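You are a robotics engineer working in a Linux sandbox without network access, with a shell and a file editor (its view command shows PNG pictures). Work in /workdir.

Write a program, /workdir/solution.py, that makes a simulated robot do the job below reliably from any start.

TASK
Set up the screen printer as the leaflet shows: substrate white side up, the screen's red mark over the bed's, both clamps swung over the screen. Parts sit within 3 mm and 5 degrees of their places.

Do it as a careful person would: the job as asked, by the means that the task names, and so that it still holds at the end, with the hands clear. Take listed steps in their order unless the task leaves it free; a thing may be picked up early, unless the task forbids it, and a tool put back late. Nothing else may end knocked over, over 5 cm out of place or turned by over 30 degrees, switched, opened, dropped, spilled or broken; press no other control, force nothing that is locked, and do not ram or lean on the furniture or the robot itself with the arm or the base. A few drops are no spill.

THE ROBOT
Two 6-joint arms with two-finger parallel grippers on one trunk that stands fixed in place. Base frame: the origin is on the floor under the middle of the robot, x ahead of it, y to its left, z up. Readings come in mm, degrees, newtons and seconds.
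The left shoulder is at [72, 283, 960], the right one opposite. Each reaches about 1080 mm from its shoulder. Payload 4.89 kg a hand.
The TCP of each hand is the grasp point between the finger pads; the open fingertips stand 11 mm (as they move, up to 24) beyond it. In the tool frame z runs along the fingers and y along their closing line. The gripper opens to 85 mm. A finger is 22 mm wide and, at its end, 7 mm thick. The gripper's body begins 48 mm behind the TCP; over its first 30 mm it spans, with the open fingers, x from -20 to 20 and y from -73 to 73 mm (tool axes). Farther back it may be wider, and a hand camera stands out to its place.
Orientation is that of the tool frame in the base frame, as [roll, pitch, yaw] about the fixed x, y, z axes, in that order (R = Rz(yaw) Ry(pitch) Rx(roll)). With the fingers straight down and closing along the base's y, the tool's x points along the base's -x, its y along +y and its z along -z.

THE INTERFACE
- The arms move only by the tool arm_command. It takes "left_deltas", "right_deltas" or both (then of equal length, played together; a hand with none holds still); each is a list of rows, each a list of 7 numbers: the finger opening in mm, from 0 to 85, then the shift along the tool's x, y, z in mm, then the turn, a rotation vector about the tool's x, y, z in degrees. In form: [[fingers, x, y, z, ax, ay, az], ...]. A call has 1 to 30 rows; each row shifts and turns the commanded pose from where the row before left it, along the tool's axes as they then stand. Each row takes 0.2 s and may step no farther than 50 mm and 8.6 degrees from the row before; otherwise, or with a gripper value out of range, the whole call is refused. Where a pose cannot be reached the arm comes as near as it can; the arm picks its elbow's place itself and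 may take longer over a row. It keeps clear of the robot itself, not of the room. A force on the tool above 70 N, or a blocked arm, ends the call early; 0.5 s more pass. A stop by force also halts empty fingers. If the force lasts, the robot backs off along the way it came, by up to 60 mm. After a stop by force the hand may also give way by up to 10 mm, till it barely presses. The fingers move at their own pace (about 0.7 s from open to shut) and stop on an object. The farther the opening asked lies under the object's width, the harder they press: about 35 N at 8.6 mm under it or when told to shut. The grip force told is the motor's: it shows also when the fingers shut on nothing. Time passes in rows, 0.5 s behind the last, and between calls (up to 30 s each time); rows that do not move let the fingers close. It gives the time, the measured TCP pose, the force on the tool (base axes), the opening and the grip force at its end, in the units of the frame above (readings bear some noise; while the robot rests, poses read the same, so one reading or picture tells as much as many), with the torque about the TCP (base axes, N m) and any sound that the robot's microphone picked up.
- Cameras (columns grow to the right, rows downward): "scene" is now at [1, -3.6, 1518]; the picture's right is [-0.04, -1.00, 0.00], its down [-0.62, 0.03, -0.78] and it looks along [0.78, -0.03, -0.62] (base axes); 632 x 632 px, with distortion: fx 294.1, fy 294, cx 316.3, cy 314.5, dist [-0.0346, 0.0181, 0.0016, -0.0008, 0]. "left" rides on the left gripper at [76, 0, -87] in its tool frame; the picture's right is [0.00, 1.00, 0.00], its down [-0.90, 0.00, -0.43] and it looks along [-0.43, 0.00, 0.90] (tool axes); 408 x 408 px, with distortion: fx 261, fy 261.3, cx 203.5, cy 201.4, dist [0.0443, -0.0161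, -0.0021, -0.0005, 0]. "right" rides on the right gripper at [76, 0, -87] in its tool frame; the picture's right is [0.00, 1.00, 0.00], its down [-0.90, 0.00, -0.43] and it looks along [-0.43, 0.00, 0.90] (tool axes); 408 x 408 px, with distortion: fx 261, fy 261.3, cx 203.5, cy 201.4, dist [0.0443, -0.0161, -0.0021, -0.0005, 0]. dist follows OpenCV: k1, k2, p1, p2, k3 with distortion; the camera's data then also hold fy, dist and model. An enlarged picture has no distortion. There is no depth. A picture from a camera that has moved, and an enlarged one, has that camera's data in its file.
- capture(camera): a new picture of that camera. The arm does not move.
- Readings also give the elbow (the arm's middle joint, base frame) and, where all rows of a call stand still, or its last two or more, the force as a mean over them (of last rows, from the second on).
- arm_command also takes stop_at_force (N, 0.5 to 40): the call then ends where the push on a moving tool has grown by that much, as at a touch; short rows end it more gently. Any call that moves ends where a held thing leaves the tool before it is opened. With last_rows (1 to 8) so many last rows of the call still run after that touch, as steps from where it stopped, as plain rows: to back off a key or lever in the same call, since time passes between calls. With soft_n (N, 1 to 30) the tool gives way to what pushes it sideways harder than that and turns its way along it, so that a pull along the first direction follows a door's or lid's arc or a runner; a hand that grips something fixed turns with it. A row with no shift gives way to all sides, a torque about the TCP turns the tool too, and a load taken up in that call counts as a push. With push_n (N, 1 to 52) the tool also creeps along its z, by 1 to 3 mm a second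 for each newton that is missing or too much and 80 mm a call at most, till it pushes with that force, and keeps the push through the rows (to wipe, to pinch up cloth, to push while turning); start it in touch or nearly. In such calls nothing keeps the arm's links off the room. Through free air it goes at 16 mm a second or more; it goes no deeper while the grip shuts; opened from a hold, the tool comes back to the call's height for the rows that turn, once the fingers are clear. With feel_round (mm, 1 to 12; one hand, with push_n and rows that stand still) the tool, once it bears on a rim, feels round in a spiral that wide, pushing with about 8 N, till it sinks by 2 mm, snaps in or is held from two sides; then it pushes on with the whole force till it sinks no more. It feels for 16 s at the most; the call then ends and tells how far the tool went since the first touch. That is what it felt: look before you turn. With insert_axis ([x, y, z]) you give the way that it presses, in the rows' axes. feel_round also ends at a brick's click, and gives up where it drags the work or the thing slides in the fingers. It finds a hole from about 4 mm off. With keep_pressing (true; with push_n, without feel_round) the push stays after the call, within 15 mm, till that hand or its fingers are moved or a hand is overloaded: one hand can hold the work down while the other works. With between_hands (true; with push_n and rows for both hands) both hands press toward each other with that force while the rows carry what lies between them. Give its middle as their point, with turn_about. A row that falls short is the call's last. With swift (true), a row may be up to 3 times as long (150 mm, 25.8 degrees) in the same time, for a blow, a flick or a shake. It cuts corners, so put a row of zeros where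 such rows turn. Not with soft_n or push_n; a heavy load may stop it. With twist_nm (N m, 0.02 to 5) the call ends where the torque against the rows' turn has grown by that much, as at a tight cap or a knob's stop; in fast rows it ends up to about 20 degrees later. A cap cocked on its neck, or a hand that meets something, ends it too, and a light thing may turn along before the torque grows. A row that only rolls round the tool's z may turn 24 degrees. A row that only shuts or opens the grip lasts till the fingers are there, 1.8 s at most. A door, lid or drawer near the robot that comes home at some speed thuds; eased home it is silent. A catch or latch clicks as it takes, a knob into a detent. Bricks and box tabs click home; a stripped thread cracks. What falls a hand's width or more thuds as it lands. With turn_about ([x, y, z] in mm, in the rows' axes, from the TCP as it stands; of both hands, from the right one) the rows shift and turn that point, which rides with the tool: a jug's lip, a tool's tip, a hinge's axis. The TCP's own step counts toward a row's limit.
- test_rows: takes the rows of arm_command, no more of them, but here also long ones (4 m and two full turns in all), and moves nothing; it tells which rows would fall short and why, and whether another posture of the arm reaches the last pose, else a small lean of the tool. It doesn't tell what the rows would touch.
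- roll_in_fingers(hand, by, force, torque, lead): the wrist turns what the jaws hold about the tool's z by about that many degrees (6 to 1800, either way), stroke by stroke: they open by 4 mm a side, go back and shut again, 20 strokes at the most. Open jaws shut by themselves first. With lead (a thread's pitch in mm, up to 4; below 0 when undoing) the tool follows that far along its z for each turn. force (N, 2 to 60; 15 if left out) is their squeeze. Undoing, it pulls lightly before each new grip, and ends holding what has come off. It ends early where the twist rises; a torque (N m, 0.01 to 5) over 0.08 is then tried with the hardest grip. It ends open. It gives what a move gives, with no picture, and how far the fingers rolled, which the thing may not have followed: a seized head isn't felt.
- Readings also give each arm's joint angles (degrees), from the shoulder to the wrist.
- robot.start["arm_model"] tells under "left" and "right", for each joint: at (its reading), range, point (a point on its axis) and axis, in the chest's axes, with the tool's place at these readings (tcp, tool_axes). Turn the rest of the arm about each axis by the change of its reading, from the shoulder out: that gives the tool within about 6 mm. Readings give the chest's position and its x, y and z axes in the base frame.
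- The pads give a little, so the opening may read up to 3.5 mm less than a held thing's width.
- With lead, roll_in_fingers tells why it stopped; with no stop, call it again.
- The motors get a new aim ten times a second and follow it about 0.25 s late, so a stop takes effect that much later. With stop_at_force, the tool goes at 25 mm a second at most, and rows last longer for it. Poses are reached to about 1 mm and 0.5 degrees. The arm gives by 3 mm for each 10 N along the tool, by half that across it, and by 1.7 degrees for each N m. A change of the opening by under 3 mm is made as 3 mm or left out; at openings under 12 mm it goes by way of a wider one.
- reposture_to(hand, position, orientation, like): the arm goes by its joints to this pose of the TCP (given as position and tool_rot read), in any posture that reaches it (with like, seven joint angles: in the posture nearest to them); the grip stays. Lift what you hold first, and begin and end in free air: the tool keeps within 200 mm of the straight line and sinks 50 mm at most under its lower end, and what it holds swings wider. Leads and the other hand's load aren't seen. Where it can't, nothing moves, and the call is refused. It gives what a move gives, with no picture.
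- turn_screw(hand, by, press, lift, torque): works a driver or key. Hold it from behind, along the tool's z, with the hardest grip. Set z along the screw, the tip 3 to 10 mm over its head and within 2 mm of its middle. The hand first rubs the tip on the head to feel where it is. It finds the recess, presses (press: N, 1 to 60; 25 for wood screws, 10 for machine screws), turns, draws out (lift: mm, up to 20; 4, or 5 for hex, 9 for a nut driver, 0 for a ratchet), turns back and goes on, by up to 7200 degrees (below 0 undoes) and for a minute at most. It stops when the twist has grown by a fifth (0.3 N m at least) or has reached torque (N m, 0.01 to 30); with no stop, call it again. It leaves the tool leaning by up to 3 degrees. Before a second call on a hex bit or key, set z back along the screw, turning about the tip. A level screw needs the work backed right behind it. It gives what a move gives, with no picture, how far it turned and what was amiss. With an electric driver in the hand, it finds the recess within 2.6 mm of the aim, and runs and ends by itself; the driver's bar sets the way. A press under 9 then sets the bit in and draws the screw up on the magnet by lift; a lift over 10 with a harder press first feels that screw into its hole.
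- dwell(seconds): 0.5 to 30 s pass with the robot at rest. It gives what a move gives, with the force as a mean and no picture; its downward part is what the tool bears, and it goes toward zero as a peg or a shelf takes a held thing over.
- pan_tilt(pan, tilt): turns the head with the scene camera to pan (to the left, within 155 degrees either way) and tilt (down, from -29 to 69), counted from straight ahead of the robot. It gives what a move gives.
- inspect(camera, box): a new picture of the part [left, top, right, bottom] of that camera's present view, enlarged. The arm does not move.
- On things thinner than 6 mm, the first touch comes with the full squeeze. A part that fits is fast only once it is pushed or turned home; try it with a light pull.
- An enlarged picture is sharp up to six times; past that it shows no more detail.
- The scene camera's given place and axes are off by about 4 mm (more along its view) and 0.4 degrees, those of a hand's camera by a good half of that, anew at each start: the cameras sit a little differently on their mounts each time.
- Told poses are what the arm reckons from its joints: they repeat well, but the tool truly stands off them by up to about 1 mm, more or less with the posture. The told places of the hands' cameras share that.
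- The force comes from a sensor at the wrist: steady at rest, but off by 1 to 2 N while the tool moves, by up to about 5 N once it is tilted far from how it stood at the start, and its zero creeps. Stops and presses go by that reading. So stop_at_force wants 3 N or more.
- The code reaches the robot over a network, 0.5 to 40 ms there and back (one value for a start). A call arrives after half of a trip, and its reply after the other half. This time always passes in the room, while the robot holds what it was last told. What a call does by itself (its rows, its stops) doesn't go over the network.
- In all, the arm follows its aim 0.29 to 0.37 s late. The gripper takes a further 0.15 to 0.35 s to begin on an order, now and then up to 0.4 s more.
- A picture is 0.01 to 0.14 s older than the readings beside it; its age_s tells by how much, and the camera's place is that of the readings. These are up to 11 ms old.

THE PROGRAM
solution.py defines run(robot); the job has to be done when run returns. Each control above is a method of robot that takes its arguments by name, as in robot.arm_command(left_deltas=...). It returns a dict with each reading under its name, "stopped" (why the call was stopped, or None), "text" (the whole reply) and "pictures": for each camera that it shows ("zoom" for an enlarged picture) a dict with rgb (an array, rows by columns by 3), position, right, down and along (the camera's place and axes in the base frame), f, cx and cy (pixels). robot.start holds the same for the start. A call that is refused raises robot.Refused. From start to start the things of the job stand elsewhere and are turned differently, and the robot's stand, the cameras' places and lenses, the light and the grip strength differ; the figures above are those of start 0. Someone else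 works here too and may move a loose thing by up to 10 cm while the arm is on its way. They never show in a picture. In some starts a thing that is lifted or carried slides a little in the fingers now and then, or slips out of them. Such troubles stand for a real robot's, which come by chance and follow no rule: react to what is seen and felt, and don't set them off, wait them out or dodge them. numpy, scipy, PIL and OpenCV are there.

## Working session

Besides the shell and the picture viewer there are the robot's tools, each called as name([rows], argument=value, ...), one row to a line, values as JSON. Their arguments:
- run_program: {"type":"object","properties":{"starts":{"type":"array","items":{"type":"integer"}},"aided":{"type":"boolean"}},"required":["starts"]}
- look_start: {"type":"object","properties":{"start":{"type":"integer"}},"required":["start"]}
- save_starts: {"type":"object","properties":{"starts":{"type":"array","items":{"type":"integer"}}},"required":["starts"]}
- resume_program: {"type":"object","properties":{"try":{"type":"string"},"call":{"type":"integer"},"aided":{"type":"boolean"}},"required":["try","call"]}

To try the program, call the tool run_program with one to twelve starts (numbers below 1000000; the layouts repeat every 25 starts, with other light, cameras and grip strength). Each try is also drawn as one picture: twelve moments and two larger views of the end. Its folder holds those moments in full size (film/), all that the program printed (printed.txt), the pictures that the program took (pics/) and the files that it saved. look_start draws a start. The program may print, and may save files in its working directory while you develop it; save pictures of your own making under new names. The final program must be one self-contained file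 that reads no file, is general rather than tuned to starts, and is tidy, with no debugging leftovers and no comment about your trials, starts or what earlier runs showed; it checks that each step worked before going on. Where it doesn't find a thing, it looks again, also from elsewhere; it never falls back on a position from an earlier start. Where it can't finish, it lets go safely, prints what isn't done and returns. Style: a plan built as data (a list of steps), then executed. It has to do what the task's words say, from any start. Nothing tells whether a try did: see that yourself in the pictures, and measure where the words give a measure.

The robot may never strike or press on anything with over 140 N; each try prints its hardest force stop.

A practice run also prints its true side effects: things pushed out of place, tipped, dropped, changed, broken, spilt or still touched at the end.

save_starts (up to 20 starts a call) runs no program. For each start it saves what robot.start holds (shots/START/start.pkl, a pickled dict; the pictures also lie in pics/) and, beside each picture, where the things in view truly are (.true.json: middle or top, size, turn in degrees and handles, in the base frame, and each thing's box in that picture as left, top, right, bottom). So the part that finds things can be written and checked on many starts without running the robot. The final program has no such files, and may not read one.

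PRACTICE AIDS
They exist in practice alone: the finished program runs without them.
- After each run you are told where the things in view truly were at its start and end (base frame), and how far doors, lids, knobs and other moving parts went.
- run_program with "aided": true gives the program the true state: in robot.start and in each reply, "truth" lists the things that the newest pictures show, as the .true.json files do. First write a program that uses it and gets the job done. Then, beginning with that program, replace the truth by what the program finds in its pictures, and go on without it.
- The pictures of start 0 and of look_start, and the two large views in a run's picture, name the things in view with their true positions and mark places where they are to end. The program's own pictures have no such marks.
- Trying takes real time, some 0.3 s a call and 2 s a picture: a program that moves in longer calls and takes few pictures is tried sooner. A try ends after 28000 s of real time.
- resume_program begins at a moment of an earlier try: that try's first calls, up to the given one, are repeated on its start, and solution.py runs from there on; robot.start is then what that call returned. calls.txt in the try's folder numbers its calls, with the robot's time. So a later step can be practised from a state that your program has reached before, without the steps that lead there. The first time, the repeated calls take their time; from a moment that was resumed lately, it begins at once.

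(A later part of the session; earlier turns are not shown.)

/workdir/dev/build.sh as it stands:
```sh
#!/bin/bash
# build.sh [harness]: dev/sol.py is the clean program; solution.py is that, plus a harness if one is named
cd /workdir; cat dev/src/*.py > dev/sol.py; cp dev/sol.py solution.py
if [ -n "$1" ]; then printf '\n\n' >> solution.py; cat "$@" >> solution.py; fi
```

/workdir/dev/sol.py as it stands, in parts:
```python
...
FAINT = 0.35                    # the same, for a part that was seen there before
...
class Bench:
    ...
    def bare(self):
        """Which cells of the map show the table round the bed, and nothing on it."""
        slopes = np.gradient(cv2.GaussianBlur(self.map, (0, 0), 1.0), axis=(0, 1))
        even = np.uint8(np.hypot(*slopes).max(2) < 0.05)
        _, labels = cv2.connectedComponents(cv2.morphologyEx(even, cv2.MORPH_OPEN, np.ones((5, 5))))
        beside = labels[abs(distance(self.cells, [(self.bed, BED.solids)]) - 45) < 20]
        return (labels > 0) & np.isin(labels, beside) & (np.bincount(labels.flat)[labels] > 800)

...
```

run_program(starts=[100,101,102,103,104,105,106,107,108,109,110,111])

```text
start 100: the program ran to its end; ended at 566 s after 289 calls; force stops 0; side effects: none; picture: runs/022_start100/film.png
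truly, at the start (base frame, mm): vacuum nest middle [725.0, -325.0, 746.0], turned -125.0 degrees; blank substrate middle [733.0, -184.0, 745.0], turned -20.0 degrees; spacer middle [1022.0, 264.0, 751.0], turned -161.0 degrees; spacer middle [701.0, -29.0, 751.0], turned -52.0 degrees; spacer middle [691.0, 84.0, 751.0], turned 61.0 degrees; spacer middle [645.0, 147.0, 751.0], turned -52.0 degrees; printing screen middle [857.0, 166.0, 747.0], turned 15.0 degrees; squeegee middle [650.0, -50.0, 756.0], turned -90.0 degrees; paste pot middle [667.0, -240.0, 758.0], turned -86.0 degrees; red probe middle [699.0, -434.0, 749.0], turned 0.0 degrees; red probe middle [699.0, -476.0, 749.0], turned 0.0 degrees; red probe middle [699.0, -518.0, 749.0], turned 0.0 degrees; right swing clamp middle [826.0, -142.0, 803.0], turned to 0.0 degrees (shut 0.0, open 90.0); red probe middle [699.0, -560.0, 749.0], turned 0.0 degrees; probe board middle [880.0, -481.0, 751.0], turned 0.0 degrees; thumb nut middle [710.0, -622.0, 747.0], turned -90.0 degrees
truly, at the end (base frame, mm): blank substrate middle [834.0, -50.0, 771.0], turned -90.0 degrees; spacer middle [781.0, -113.0, 767.0], turned -176.0 degrees; spacer middle [780.0, 12.0, 767.0], turned -53.0 degrees; spacer middle [889.0, -112.0, 767.0], turned 47.0 degrees; spacer middle [889.0, 12.0, 767.0], turned -66.0 degrees; printing screen middle [835.0, -51.0, 785.0], turned -90.0 degrees; squeegee middle [929.0, -31.0, 772.0], turned -90.0 degrees; paste pot middle [923.0, -142.0, 774.0], turned -86.0 degrees
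truly, parts that move: right swing clamp turns from 0 (shut) to 90 (open) degrees: 0 at the start, 0 to 90 on the way, 90 at the end; left swing clamp turns from 0 (shut) to 90 (open) degrees: 0 at the start, 0 to 89.6 on the way, 89.6 at the end
sim 566s cpu 66s pics 91

start 101: the program ran to its end; ended at 541 s after 286 calls; force stops 0; side effects: none; picture: runs/022_start101/film.png
truly, at the start (base frame, mm): vacuum nest middle [779.0, -368.0, 746.0], turned -132.0 degrees; blank substrate middle [969.0, -360.0, 745.0], turned -58.0 degrees; spacer middle [633.0, 119.0, 751.0], turned 40.0 degrees; spacer middle [677.0, -81.0, 751.0], turned -2.0 degrees; spacer middle [634.0, -206.0, 751.0], turned 163.0 degrees; spacer middle [723.0, -40.0, 751.0], turned 119.0 degrees; printing screen middle [846.0, 127.0, 747.0], turned -164.0 degrees; squeegee middle [724.0, -112.0, 756.0], turned -96.0 degrees; paste pot middle [991.0, -148.0, 758.0], turned 125.0 degrees; red probe middle [699.0, -484.0, 749.0], turned 0.0 degrees; red probe middle [699.0, -526.0, 749.0], turned 0.0 degrees; left swing clamp middle [826.0, -8.0, 803.0], turned to 0.0 degrees (shut 0.0, open 90.0); red probe middle [699.0, -568.0, 749.0], turned 0.0 degrees; red probe middle [699.0, -610.0, 749.0], turned 0.0 degrees; right swing clamp middle [826.0, -192.0, 803.0], turned to 0.0 degrees (shut 0.0, open 90.0); thumb nut middle [710.0, -672.0, 747.0], turned -90.0 degrees
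truly, at the end (base frame, mm): spacer middle [890.0, -162.0, 767.0], turned 24.0 degrees; spacer middle [781.0, -162.0, 767.0], turned 150.0 degrees; printing screen middle [835.0, -99.0, 785.0], turned -90.0 degrees; squeegee middle [929.0, -80.0, 772.0], turned -90.0 degrees; paste pot middle [923.0, -192.0, 774.0], turned 66.0 degrees
truly, parts that move: left swing clamp turns from 0 (shut) to 90 (open) degrees: 0 at the start, 0 to 90 on the way, 90 at the end; right swing clamp turns from 0 (shut) to 90 (open) degrees: 0 at the start, 0 to 89.9 on the way, 89.9 at the end
sim 541s cpu 66s pics 90

start 102: the program ran to its end; ended at 576 s after 293 calls; force stops 0; side effects: none; picture: runs/022_start102/film.png
truly, at the start (base frame, mm): vacuum nest middle [871.0, -242.0, 746.0], turned -87.0 degrees; blank substrate middle [632.0, -60.0, 745.0], turned -57.0 degrees; spacer middle [712.0, 236.0, 751.0], turned -30.0 degrees; spacer middle [777.0, 231.0, 751.0], turned 38.0 degrees; spacer middle [655.0, 137.0, 751.0], turned 0.0 degrees; spacer middle [943.0, -1.0, 751.0], turned 42.0 degrees; printing screen middle [964.0, 235.0, 747.0], turned -86.0 degrees; squeegee middle [651.0, 32.0, 756.0], turned -157.0 degrees; paste pot middle [647.0, -209.0, 758.0], turned 166.0 degrees; right swing clamp middle [776.0, -92.0, 803.0], turned to 0.0 degrees (shut 0.0, open 90.0); red probe middle [649.0, -384.0, 749.0], turned 0.0 degrees; red probe middle [649.0, -426.0, 749.0], turned 0.0 degrees; left swing clamp middle [776.0, 92.0, 803.0], turned to 0.0 degrees (shut 0.0, open 90.0); red probe middle [649.0, -468.0, 749.0], turned 0.0 degrees
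truly, at the end (base frame, mm): blank substrate middle [784.0, 0.0, 771.0], turned -90.0 degrees; spacer middle [839.0, -63.0, 767.0], turned -60.0 degrees; spacer middle [731.0, 62.0, 767.0], turned 52.0 degrees; spacer middle [839.0, 62.0, 767.0], turned -2.0 degrees; printing screen middle [785.0, 0.0, 785.0], turned -90.0 degrees; squeegee middle [879.0, 20.0, 772.0], turned 90.0 degrees; paste pot middle [873.0, -93.0, 774.0], turned 168.0 degrees; red probe middle [649.0, -510.0, 749.0], turned 0.0 degrees; red probe middle [649.0, -468.0, 749.0], turned 0.0 degrees; thumb nut middle [660.0, -572.0, 747.0], turned -90.0 degrees; red probe middle [649.0, -426.0, 749.0], turned 0.0 degrees; red probe middle [649.0, -384.0, 749.0], turned 0.0 degrees; needle guard middle [660.0, -660.0, 753.0], turned -90.0 degrees
truly, parts that move: right swing clamp turns from 0 (shut) to 90 (open) degrees: 0 at the start, 0 to 89.9 on the way, 89.9 at the end; left swing clamp turns from 0 (shut) to 90 (open) degrees: 0 at the start, 0 to 90 on the way, 90 at the end
sim 576s cpu 65s pics 91

start 103: the program ran to its end; ended at 580 s after 294 calls; force stops 0; side effects: none; picture: runs/022_start103/film.png
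truly, at the start (base frame, mm): vacuum nest middle [777.0, -210.0, 746.0], turned 115.0 degrees; blank substrate middle [753.0, -117.0, 745.0], turned -136.0 degrees; spacer middle [771.0, 196.0, 751.0], turned -124.0 degrees; spacer middle [745.0, 124.0, 751.0], turned -110.0 degrees; spacer middle [699.0, 331.0, 751.0], turned 48.0 degrees; spacer middle [779.0, 260.0, 751.0], turned 19.0 degrees; printing screen middle [932.0, 256.0, 747.0], turned -6.0 degrees; squeegee middle [732.0, 24.0, 756.0], turned -80.0 degrees; paste pot middle [933.0, -129.0, 758.0], turned -20.0 degrees; red probe middle [749.0, -334.0, 749.0], turned 0.0 degrees; right swing clamp middle [876.0, -42.0, 803.0], turned to 0.0 degrees (shut 0.0, open 90.0); red probe middle [749.0, -376.0, 749.0], turned 0.0 degrees; red probe middle [749.0, -418.0, 749.0], turned 0.0 degrees; left swing clamp middle [876.0, 142.0, 803.0], turned to 0.0 degrees (shut 0.0, open 90.0)
truly, at the end (base frame, mm): spacer middle [939.0, -13.0, 767.0], turned -123.0 degrees; spacer middle [939.0, 112.0, 767.0], turned -111.0 degrees; spacer middle [831.0, -13.0, 767.0], turned 9.0 degrees; spacer middle [831.0, 111.0, 767.0], turned 34.0 degrees; printing screen middle [886.0, 50.0, 785.0], turned -90.0 degrees; squeegee middle [979.0, 70.0, 772.0], turned -90.0 degrees; paste pot middle [973.0, -42.0, 774.0], turned -34.0 degrees
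truly, parts that move: right swing clamp turns from 0 (shut) to 90 (open) degrees: 0 at the start, 0 to 89.7 on the way, 89.7 at the end; left swing clamp turns from 0 (shut) to 90 (open) degrees: 0 at the start, 0 to 89.7 on the way, 89.7 at the end
sim 580s cpu 70s pics 92

start 104: the program ran to its end; ended at 670 s after 335 calls; force stops 0; side effects: none; picture: runs/022_start104/film.png
truly, at the start (base frame, mm): vacuum nest middle [1005.0, -36.0, 746.0], turned -85.0 degrees; blank substrate middle [703.0, -65.0, 745.0], turned -166.0 degrees; spacer middle [763.0, 162.0, 751.0], turned -176.0 degrees; spacer middle [739.0, 52.0, 751.0], turned 144.0 degrees; spacer middle [735.0, 272.0, 751.0], turned 22.0 degrees; spacer middle [702.0, 227.0, 751.0], turned 128.0 degrees; printing screen middle [876.0, 233.0, 747.0], turned -174.0 degrees; squeegee middle [753.0, -278.0, 756.0], turned -25.0 degrees; paste pot middle [824.0, -180.0, 758.0], turned -93.0 degrees; right swing clamp middle [826.0, -92.0, 803.0], turned to 0.0 degrees (shut 0.0, open 90.0); red probe middle [699.0, -384.0, 749.0], turned 0.0 degrees; left swing clamp middle [826.0, 92.0, 803.0], turned to 0.0 degrees (shut 0.0, open 90.0); red probe middle [699.0, -426.0, 749.0], turned 0.0 degrees
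truly, at the end (base frame, mm): vacuum nest middle [835.0, 0.0, 762.0], turned -90.0 degrees; blank substrate middle [834.0, 0.0, 771.0], turned 180.0 degrees; spacer middle [889.0, -63.0, 767.0], turned -175.0 degrees; spacer middle [781.0, -63.0, 767.0], turned 129.0 degrees; spacer middle [889.0, 62.0, 767.0], turned 7.0 degrees; spacer middle [781.0, 61.0, 767.0], turned 24.0 degrees; printing screen middle [835.0, -1.0, 785.0], turned -90.0 degrees; squeegee middle [929.0, 19.0, 772.0], turned -90.0 degrees; paste pot middle [922.0, -92.0, 774.0], turned -109.0 degrees
truly, parts that move: right swing clamp turns from 0 (shut) to 90 (open) degrees: 0 at the start, 0 to 89.8 on the way, 89.8 at the end; left swing clamp turns from 0 (shut) to 90 (open) degrees: 0 at the start, 0 to 90 on the way, 90 at the end
spacer on pin 2: stopped in row 5 (right hand): the held thing left the tool; the commanded pose is now the measured one
sim 670s cpu 78s pics 104

start 105: the program ran to its end; ended at 724 s after 375 calls; force stops 0; side effects: none; picture: runs/022_start105/film.png
truly, at the start (base frame, mm): vacuum nest middle [970.0, -267.0, 746.0], turned -135.0 degrees; blank substrate middle [648.0, -123.0, 745.0], turned -143.0 degrees; spacer middle [674.0, -49.0, 751.0], turned -17.0 degrees; spacer middle [765.0, 170.0, 751.0], turned 24.0 degrees; spacer middle [716.0, 176.0, 751.0], turned 119.0 degrees; spacer middle [612.0, 146.0, 751.0], turned 18.0 degrees; printing screen middle [877.0, 223.0, 747.0], turned -72.0 degrees; squeegee middle [616.0, -239.0, 756.0], turned 121.0 degrees; paste pot middle [814.0, -162.0, 758.0], turned 13.0 degrees; left swing clamp middle [776.0, 92.0, 803.0], turned to 0.0 degrees (shut 0.0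, open 90.0); right swing clamp middle [776.0, -92.0, 803.0], turned to 0.0 degrees (shut 0.0, open 90.0); red probe middle [649.0, -384.0, 749.0], turned 0.0 degrees; red probe middle [649.0, -426.0, 749.0], turned 0.0 degrees; red probe middle [649.0, -468.0, 749.0], turned 0.0 degrees
truly, at the end (base frame, mm): blank substrate middle [784.0, 0.0, 771.0], turned 90.0 degrees; spacer middle [839.0, -63.0, 767.0], turned -18.0 degrees; spacer middle [730.0, -62.0, 767.0], turned 24.0 degrees; spacer middle [731.0, 61.0, 767.0], turned 149.0 degrees; spacer middle [839.0, 61.0, 767.0], turned 20.0 degrees; printing screen middle [784.0, -1.0, 785.0], turned -90.0 degrees; squeegee middle [879.0, 20.0, 772.0], turned 90.0 degrees; paste pot middle [872.0, -93.0, 774.0], turned 27.0 degrees; red probe middle [649.0, -510.0, 749.0], turned 0.0 degrees; red probe middle [649.0, -468.0, 749.0], turned 0.0 degrees; thumb nut middle [660.0, -572.0, 747.0], turned -90.0 degrees; red probe middle [649.0, -426.0, 749.0], turned 0.0 degrees; red probe middle [649.0, -384.0, 749.0], turned 0.0 degrees; needle guard middle [660.0, -660.0, 753.0], turned -90.0 degrees
truly, parts that move: left swing clamp turns from 0 (shut) to 90 (open) degrees: 0 at the start, 0 to 89.7 on the way, 89.7 at the end; right swing clamp turns from 0 (shut) to 90 (open) degrees: 0 at the start, 0 to 89.9 on the way, 89.9 at the end
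nest in the bed's frame: stopped in row 14 (right hand): the held thing left the tool; the commanded pose is now the measured one
substrate in the nest: stopped in row 7 (left hand): the held thing left the tool; the commanded pose is now the measured one
substrate in the nest: stopped in row 6 (right hand): the held thing left the tool; the commanded pose is now the measured one
sim 724s cpu 100s pics 120

start 106: the program ran to its end; ended at 561 s after 312 calls; force stops 0; side effects: none; picture: runs/022_start106/film.png
truly, at the start (base frame, mm): vacuum nest middle [812.0, -99.0, 746.0], turned 167.0 degrees; blank substrate middle [597.0, 37.0, 745.0], turned -177.0 degrees; spacer middle [612.0, 279.0, 751.0], turned -20.0 degrees; spacer middle [633.0, 112.0, 751.0], turned -53.0 degrees; spacer middle [618.0, -37.0, 751.0], turned 131.0 degrees; spacer middle [573.0, -86.0, 751.0], turned 69.0 degrees; printing screen middle [783.0, 355.0, 747.0], turned -80.0 degrees; squeegee middle [706.0, -191.0, 756.0], turned 85.0 degrees; paste pot middle [606.0, -182.0, 758.0], turned 90.0 degrees; left swing clamp middle [726.0, 192.0, 803.0], turned to 0.0 degrees (shut 0.0, open 90.0); red probe middle [599.0, -284.0, 749.0], turned 0.0 degrees; red probe middle [599.0, -326.0, 749.0], turned 0.0 degrees; red probe middle [599.0, -368.0, 749.0], turned 0.0 degrees; right swing clamp middle [726.0, 8.0, 803.0], turned to 0.0 degrees (shut 0.0, open 90.0); probe board middle [780.0, -331.0, 751.0], turned 0.0 degrees; red probe middle [599.0, -410.0, 749.0], turned 0.0 degrees
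truly, at the end (base frame, mm): blank substrate middle [735.0, 100.0, 771.0], turned 180.0 degrees; spacer middle [789.0, 162.0, 767.0], turned -41.0 degrees; spacer middle [681.0, 162.0, 767.0], turned -22.0 degrees; printing screen middle [736.0, 99.0, 785.0], turned -90.0 degrees; squeegee middle [829.0, 120.0, 772.0], turned 90.0 degrees; paste pot middle [823.0, 7.0, 774.0], turned 120.0 degrees; thumb nut middle [610.0, -472.0, 747.0], turned -90.0 degrees; needle guard middle [610.0, -560.0, 753.0], turned -90.0 degrees; red probe middle [599.0, -410.0, 749.0], turned 0.0 degrees; red probe middle [599.0, -368.0, 749.0], turned 0.0 degrees; white probe middle [598.0, -710.0, 749.0], turned 0.0 degrees; red probe middle [599.0, -326.0, 749.0], turned 0.0 degrees
truly, parts that move: left swing clamp turns from 0 (shut) to 90 (open) degrees: 0 at the start, 0 to 89.9 on the way, 89.9 at the end; right swing clamp turns from 0 (shut) to 90 (open) degrees: 0 at the start, 0 to 89.9 on the way, 89.9 at the end
substrate in the nest: the substrate is not where it was
spacer on pin 2: stopped in row 6 (left hand): the held thing left the tool; the commanded pose is now the measured one
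sim 561s cpu 64s pics 100

start 107: the program ran to its end; ended at 527 s after 287 calls; force stops 0; side effects: none; picture: runs/022_start107/film.png
truly, at the start (base frame, mm): vacuum nest middle [732.0, -183.0, 746.0], turned 97.0 degrees; blank substrate middle [654.0, -92.0, 745.0], turned 159.0 degrees; spacer middle [587.0, 170.0, 751.0], turned 72.0 degrees; spacer middle [648.0, 309.0, 751.0], turned 140.0 degrees; spacer middle [864.0, 283.0, 751.0], turned -103.0 degrees; spacer middle [925.0, -23.0, 751.0], turned 16.0 degrees; printing screen middle [756.0, 232.0, 747.0], turned 96.0 degrees; squeegee middle [647.0, 67.0, 756.0], turned 33.0 degrees; paste pot middle [878.0, -214.0, 758.0], turned -5.0 degrees; left swing clamp middle [776.0, 92.0, 803.0], turned to 0.0 degrees (shut 0.0, open 90.0); red probe middle [649.0, -384.0, 749.0], turned 0.0 degrees; right swing clamp middle [776.0, -92.0, 803.0], turned to 0.0 degrees (shut 0.0, open 90.0); red probe middle [649.0, -426.0, 749.0], turned 0.0 degrees; red probe middle [649.0, -468.0, 749.0], turned 0.0 degrees
truly, at the end (base frame, mm): spacer middle [839.0, -63.0, 767.0], turned 45.0 degrees; spacer middle [731.0, 62.0, 767.0], turned 155.0 degrees; spacer middle [839.0, 62.0, 767.0], turned -123.0 degrees; printing screen middle [785.0, 0.0, 785.0], turned -90.0 degrees; squeegee middle [879.0, 19.0, 772.0], turned 90.0 degrees; paste pot middle [873.0, -93.0, 774.0], turned -5.0 degrees; red probe middle [649.0, -510.0, 749.0], turned 0.0 degrees; red probe middle [649.0, -468.0, 749.0], turned 0.0 degrees; thumb nut middle [660.0, -572.0, 747.0], turned -90.0 degrees; red probe middle [649.0, -426.0, 749.0], turned 0.0 degrees; red probe middle [649.0, -384.0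, 749.0], turned 0.0 degrees; needle guard middle [660.0, -660.0, 753.0], turned -90.0 degrees
truly, parts that move: left swing clamp turns from 0 (shut) to 90 (open) degrees: 0 at the start, 0 to 90 on the way, 90 at the end; right swing clamp turns from 0 (shut) to 90 (open) degrees: 0 at the start, 0 to 89.9 on the way, 89.9 at the end
sim 527s cpu 62s pics 90

start 108: the program ran to its end; ended at 551 s after 296 calls; force stops 0; side effects: none; picture: runs/022_start108/film.png
truly, at the start (base frame, mm): vacuum nest middle [693.0, -133.0, 746.0], turned 48.0 degrees; blank substrate middle [911.0, -150.0, 745.0], turned -95.0 degrees; spacer middle [685.0, 98.0, 751.0], turned 97.0 degrees; spacer middle [637.0, 229.0, 751.0], turned 50.0 degrees; spacer middle [658.0, -14.0, 751.0], turned 55.0 degrees; spacer middle [943.0, 26.0, 751.0], turned -98.0 degrees; printing screen middle [758.0, 267.0, 747.0], turned 68.0 degrees; squeegee middle [630.0, 63.0, 756.0], turned -119.0 degrees; paste pot middle [761.0, -231.0, 758.0], turned 24.0 degrees; red probe middle [649.0, -334.0, 749.0], turned 0.0 degrees; red probe middle [649.0, -376.0, 749.0], turned 0.0 degrees; red probe middle [649.0, -418.0, 749.0], turned 0.0 degrees; left swing clamp middle [776.0, 142.0, 803.0], turned to 0.0 degrees (shut 0.0, open 90.0); red probe middle [649.0, -460.0, 749.0], turned 0.0 degrees; right swing clamp middle [776.0, -42.0, 803.0], turned to 0.0 degrees (shut 0.0, open 90.0); probe board middle [830.0, -381.0, 751.0], turned 0.0 degrees
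truly, at the end (base frame, mm): vacuum nest middle [785.0, 49.0, 762.0], turned -90.0 degrees; blank substrate middle [785.0, 50.0, 771.0], turned -90.0 degrees; spacer middle [731.0, 112.0, 767.0], turned 128.0 degrees; spacer middle [839.0, -12.0, 767.0], turned 19.0 degrees; spacer middle [839.0, 112.0, 767.0], turned 71.0 degrees; spacer middle [731.0, -12.0, 767.0], turned -112.0 degrees; printing screen middle [785.0, 49.0, 785.0], turned -90.0 degrees; squeegee middle [879.0, 70.0, 772.0], turned -91.0 degrees; paste pot middle [873.0, -42.0, 774.0], turned 25.0 degrees; thumb nut middle [660.0, -522.0, 747.0], turned -90.0 degrees; red probe middle [649.0, -460.0, 749.0], turned 0.0 degrees; red probe middle [649.0, -418.0, 749.0], turned 0.0 degrees; needle guard middle [660.0, -610.0, 753.0], turned -90.0 degrees; red probe middle [649.0, -376.0, 749.0], turned 0.0 degrees
truly, parts that move: left swing clamp turns from 0 (shut) to 90 (open) degrees: 0 at the start, 0 to 90 on the way, 90 at the end; right swing clamp turns from 0 (shut) to 90 (open) degrees: 0 at the start, 0 to 89.6 on the way, 89.6 at the end
spacer on pin 3: the spacer is not where it was
sim 551s cpu 64s pics 95

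start 109: the program ran to its end; ended at 552 s after 293 calls; force stops 0; side effects: none; picture: runs/022_start109/film.png
truly, at the start (base frame, mm): vacuum nest middle [745.0, -317.0, 746.0], turned -44.0 degrees; blank substrate middle [648.0, -228.0, 745.0], turned -110.0 degrees; spacer middle [617.0, 40.0, 751.0], turned 139.0 degrees; spacer middle [624.0, -43.0, 751.0], turned 4.0 degrees; spacer middle [616.0, -3.0, 751.0], turned 161.0 degrees; spacer middle [702.0, 187.0, 751.0], turned -12.0 degrees; printing screen middle [869.0, 188.0, 747.0], turned 85.0 degrees; squeegee middle [595.0, -298.0, 756.0], turned 23.0 degrees; paste pot middle [929.0, -280.0, 758.0], turned -39.0 degrees; right swing clamp middle [726.0, -142.0, 803.0], turned to 0.0 degrees (shut 0.0, open 90.0); left swing clamp middle [726.0, 42.0, 803.0], turned to 0.0 degrees (shut 0.0, open 90.0); red probe middle [599.0, -434.0, 749.0], turned 0.0 degrees; red probe middle [599.0, -476.0, 749.0], turned 0.0 degrees; red probe middle [599.0, -518.0, 749.0], turned 0.0 degrees
truly, at the end (base frame, mm): spacer middle [789.0, -113.0, 767.0], turned 108.0 degrees; spacer middle [680.0, -112.0, 767.0], turned 6.0 degrees; spacer middle [681.0, 12.0, 767.0], turned 132.0 degrees; spacer middle [789.0, 11.0, 767.0], turned -13.0 degrees; printing screen middle [735.0, -50.0, 785.0], turned -90.0 degrees; squeegee middle [829.0, -31.0, 772.0], turned 90.0 degrees; paste pot middle [823.0, -143.0, 774.0], turned -39.0 degrees; red probe middle [599.0, -518.0, 749.0], turned 0.0 degrees; red probe middle [599.0, -560.0, 749.0], turned 0.0 degrees; red probe middle [599.0, -476.0, 749.0], turned 0.0 degrees; red probe middle [599.0, -434.0, 749.0], turned 0.0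 degrees; thumb nut middle [610.0, -622.0, 747.0], turned -90.0 degrees; needle guard middle [610.0, -710.0, 753.0], turned -90.0 degrees
truly, parts that move: right swing clamp turns from 0 (shut) to 90 (open) degrees: 0 at the start, 0 to 89.8 on the way, 89.8 at the end; left swing clamp turns from 0 (shut) to 90 (open) degrees: 0 at the start, 0 to 89.4 on the way, 89.4 at the end
sim 552s cpu 63s pics 93

start 110: the program ran to its end; ended at 582 s after 302 calls; force stops 0; side effects: none; picture: runs/022_start110/film.png
truly, at the start (base frame, mm): vacuum nest middle [856.0, -272.0, 746.0], turned -12.0 degrees; blank substrate middle [768.0, -383.0, 745.0], turned 10.0 degrees; spacer middle [683.0, -78.0, 751.0], turned 109.0 degrees; spacer middle [716.0, 71.0, 751.0], turned -30.0 degrees; spacer middle [697.0, 123.0, 751.0], turned 14.0 degrees; spacer middle [747.0, -87.0, 751.0], turned 32.0 degrees; printing screen middle [898.0, 130.0, 747.0], turned 165.0 degrees; squeegee middle [689.0, -253.0, 756.0], turned 120.0 degrees; paste pot middle [898.0, -397.0, 758.0], turned 89.0 degrees; right swing clamp middle [825.0, -192.0, 803.0], turned to 0.0 degrees (shut 0.0, open 90.0); red probe middle [699.0, -484.0, 749.0], turned 0.0 degrees; red probe middle [699.0, -526.0, 749.0], turned 0.0 degrees; red probe middle [699.0, -568.0, 749.0], turned 0.0 degrees; red probe middle [698.0, -610.0, 749.0], turned 0.0 degrees; left swing clamp middle [826.0, -8.0, 803.0], turned to 0.0 degrees (shut 0.0, open 90.0); probe board middle [880.0, -531.0, 751.0], turned 0.0 degrees
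truly, at the end (base frame, mm): vacuum nest middle [835.0, -101.0, 762.0], turned -90.0 degrees; spacer middle [781.0, -39.0, 767.0], turned 109.0 degrees; spacer middle [889.0, -162.0, 767.0], turned -45.0 degrees; spacer middle [889.0, -39.0, 767.0], turned -21.0 degrees; spacer middle [781.0, -162.0, 767.0], turned 17.0 degrees; printing screen middle [834.0, -100.0, 785.0], turned -90.0 degrees; squeegee middle [929.0, -81.0, 772.0], turned 90.0 degrees; paste pot middle [922.0, -192.0, 774.0], turned 104.0 degrees
truly, parts that move: right swing clamp turns from 0 (shut) to 90 (open) degrees: 0 at the start, 0 to 90 on the way, 90 at the end; left swing clamp turns from 0 (shut) to 90 (open) degrees: 0 at the start, 0 to 89.9 on the way, 89.9 at the end
nest in the bed's frame: stopped in row 7 (right hand): the held thing left the tool; the commanded pose is now the measured one
sim 582s cpu 89s pics 95

start 111: the program ran to its end; ended at 559 s after 288 calls; force stops 0; side effects: none; picture: runs/022_start111/film.png
truly, at the start (base frame, mm): vacuum nest middle [777.0, -307.0, 746.0], turned 119.0 degrees; blank substrate middle [940.0, -273.0, 745.0], turned -81.0 degrees; spacer middle [758.0, 245.0, 751.0], turned -173.0 degrees; spacer middle [690.0, 47.0, 751.0], turned -1.0 degrees; spacer middle [744.0, -13.0, 751.0], turned -32.0 degrees; spacer middle [740.0, 202.0, 751.0], turned 60.0 degrees; printing screen middle [865.0, 170.0, 747.0], turned -83.0 degrees; squeegee middle [665.0, -234.0, 756.0], turned 117.0 degrees; paste pot middle [697.0, -139.0, 758.0], turned -25.0 degrees; red probe middle [699.0, -434.0, 749.0], turned 0.0 degrees; red probe middle [699.0, -476.0, 749.0], turned 0.0 degrees; right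 swing clamp middle [826.0, -142.0, 803.0], turned to 0.0 degrees (shut 0.0, open 90.0); red probe middle [699.0, -518.0, 749.0], turned 0.0 degrees; red probe middle [699.0, -560.0, 749.0], turned 0.0 degrees; left swing clamp middle [826.0, 42.0, 803.0], turned to 0.0 degrees (shut 0.0, open 90.0); probe board middle [880.0, -481.0, 751.0], turned 0.0 degrees
truly, at the end (base frame, mm): blank substrate middle [835.0, -50.0, 771.0], turned -90.0 degrees; spacer middle [781.0, 11.0, 767.0], turned -159.0 degrees; spacer middle [889.0, 12.0, 767.0], turned -17.0 degrees; spacer middle [781.0, -113.0, 767.0], turned -48.0 degrees; spacer middle [889.0, -112.0, 767.0], turned 30.0 degrees; printing screen middle [835.0, -51.0, 785.0], turned -90.0 degrees; squeegee middle [929.0, -31.0, 772.0], turned 90.0 degrees; paste pot middle [922.0, -142.0, 774.0], turned -40.0 degrees
truly, parts that move: right swing clamp turns from 0 (shut) to 90 (open) degrees: 0 at the start, 0 to 89.7 on the way, 89.7 at the end; left swing clamp turns from 0 (shut) to 90 (open) degrees: 0 at the start, 0 to 89.5 on the way, 89.5 at the end
sim 559s cpu 77s pics 90
```

```bash
cd /workdir
cp -r dev/src dev/src_v4 && dev/build.sh && cmp dev/sol.py solution.py && grep -nE "open\(|pickle|_tr\(|truth|import " solution.py; wc -l solution.py
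```

```text
7:from dataclasses import dataclass, field
8:from functools import lru_cache
9:from itertools import chain, islice, product
11:import cv2
12:import numpy as np
13:from scipy.spatial.transform import Rotation
1661 solution.py
```

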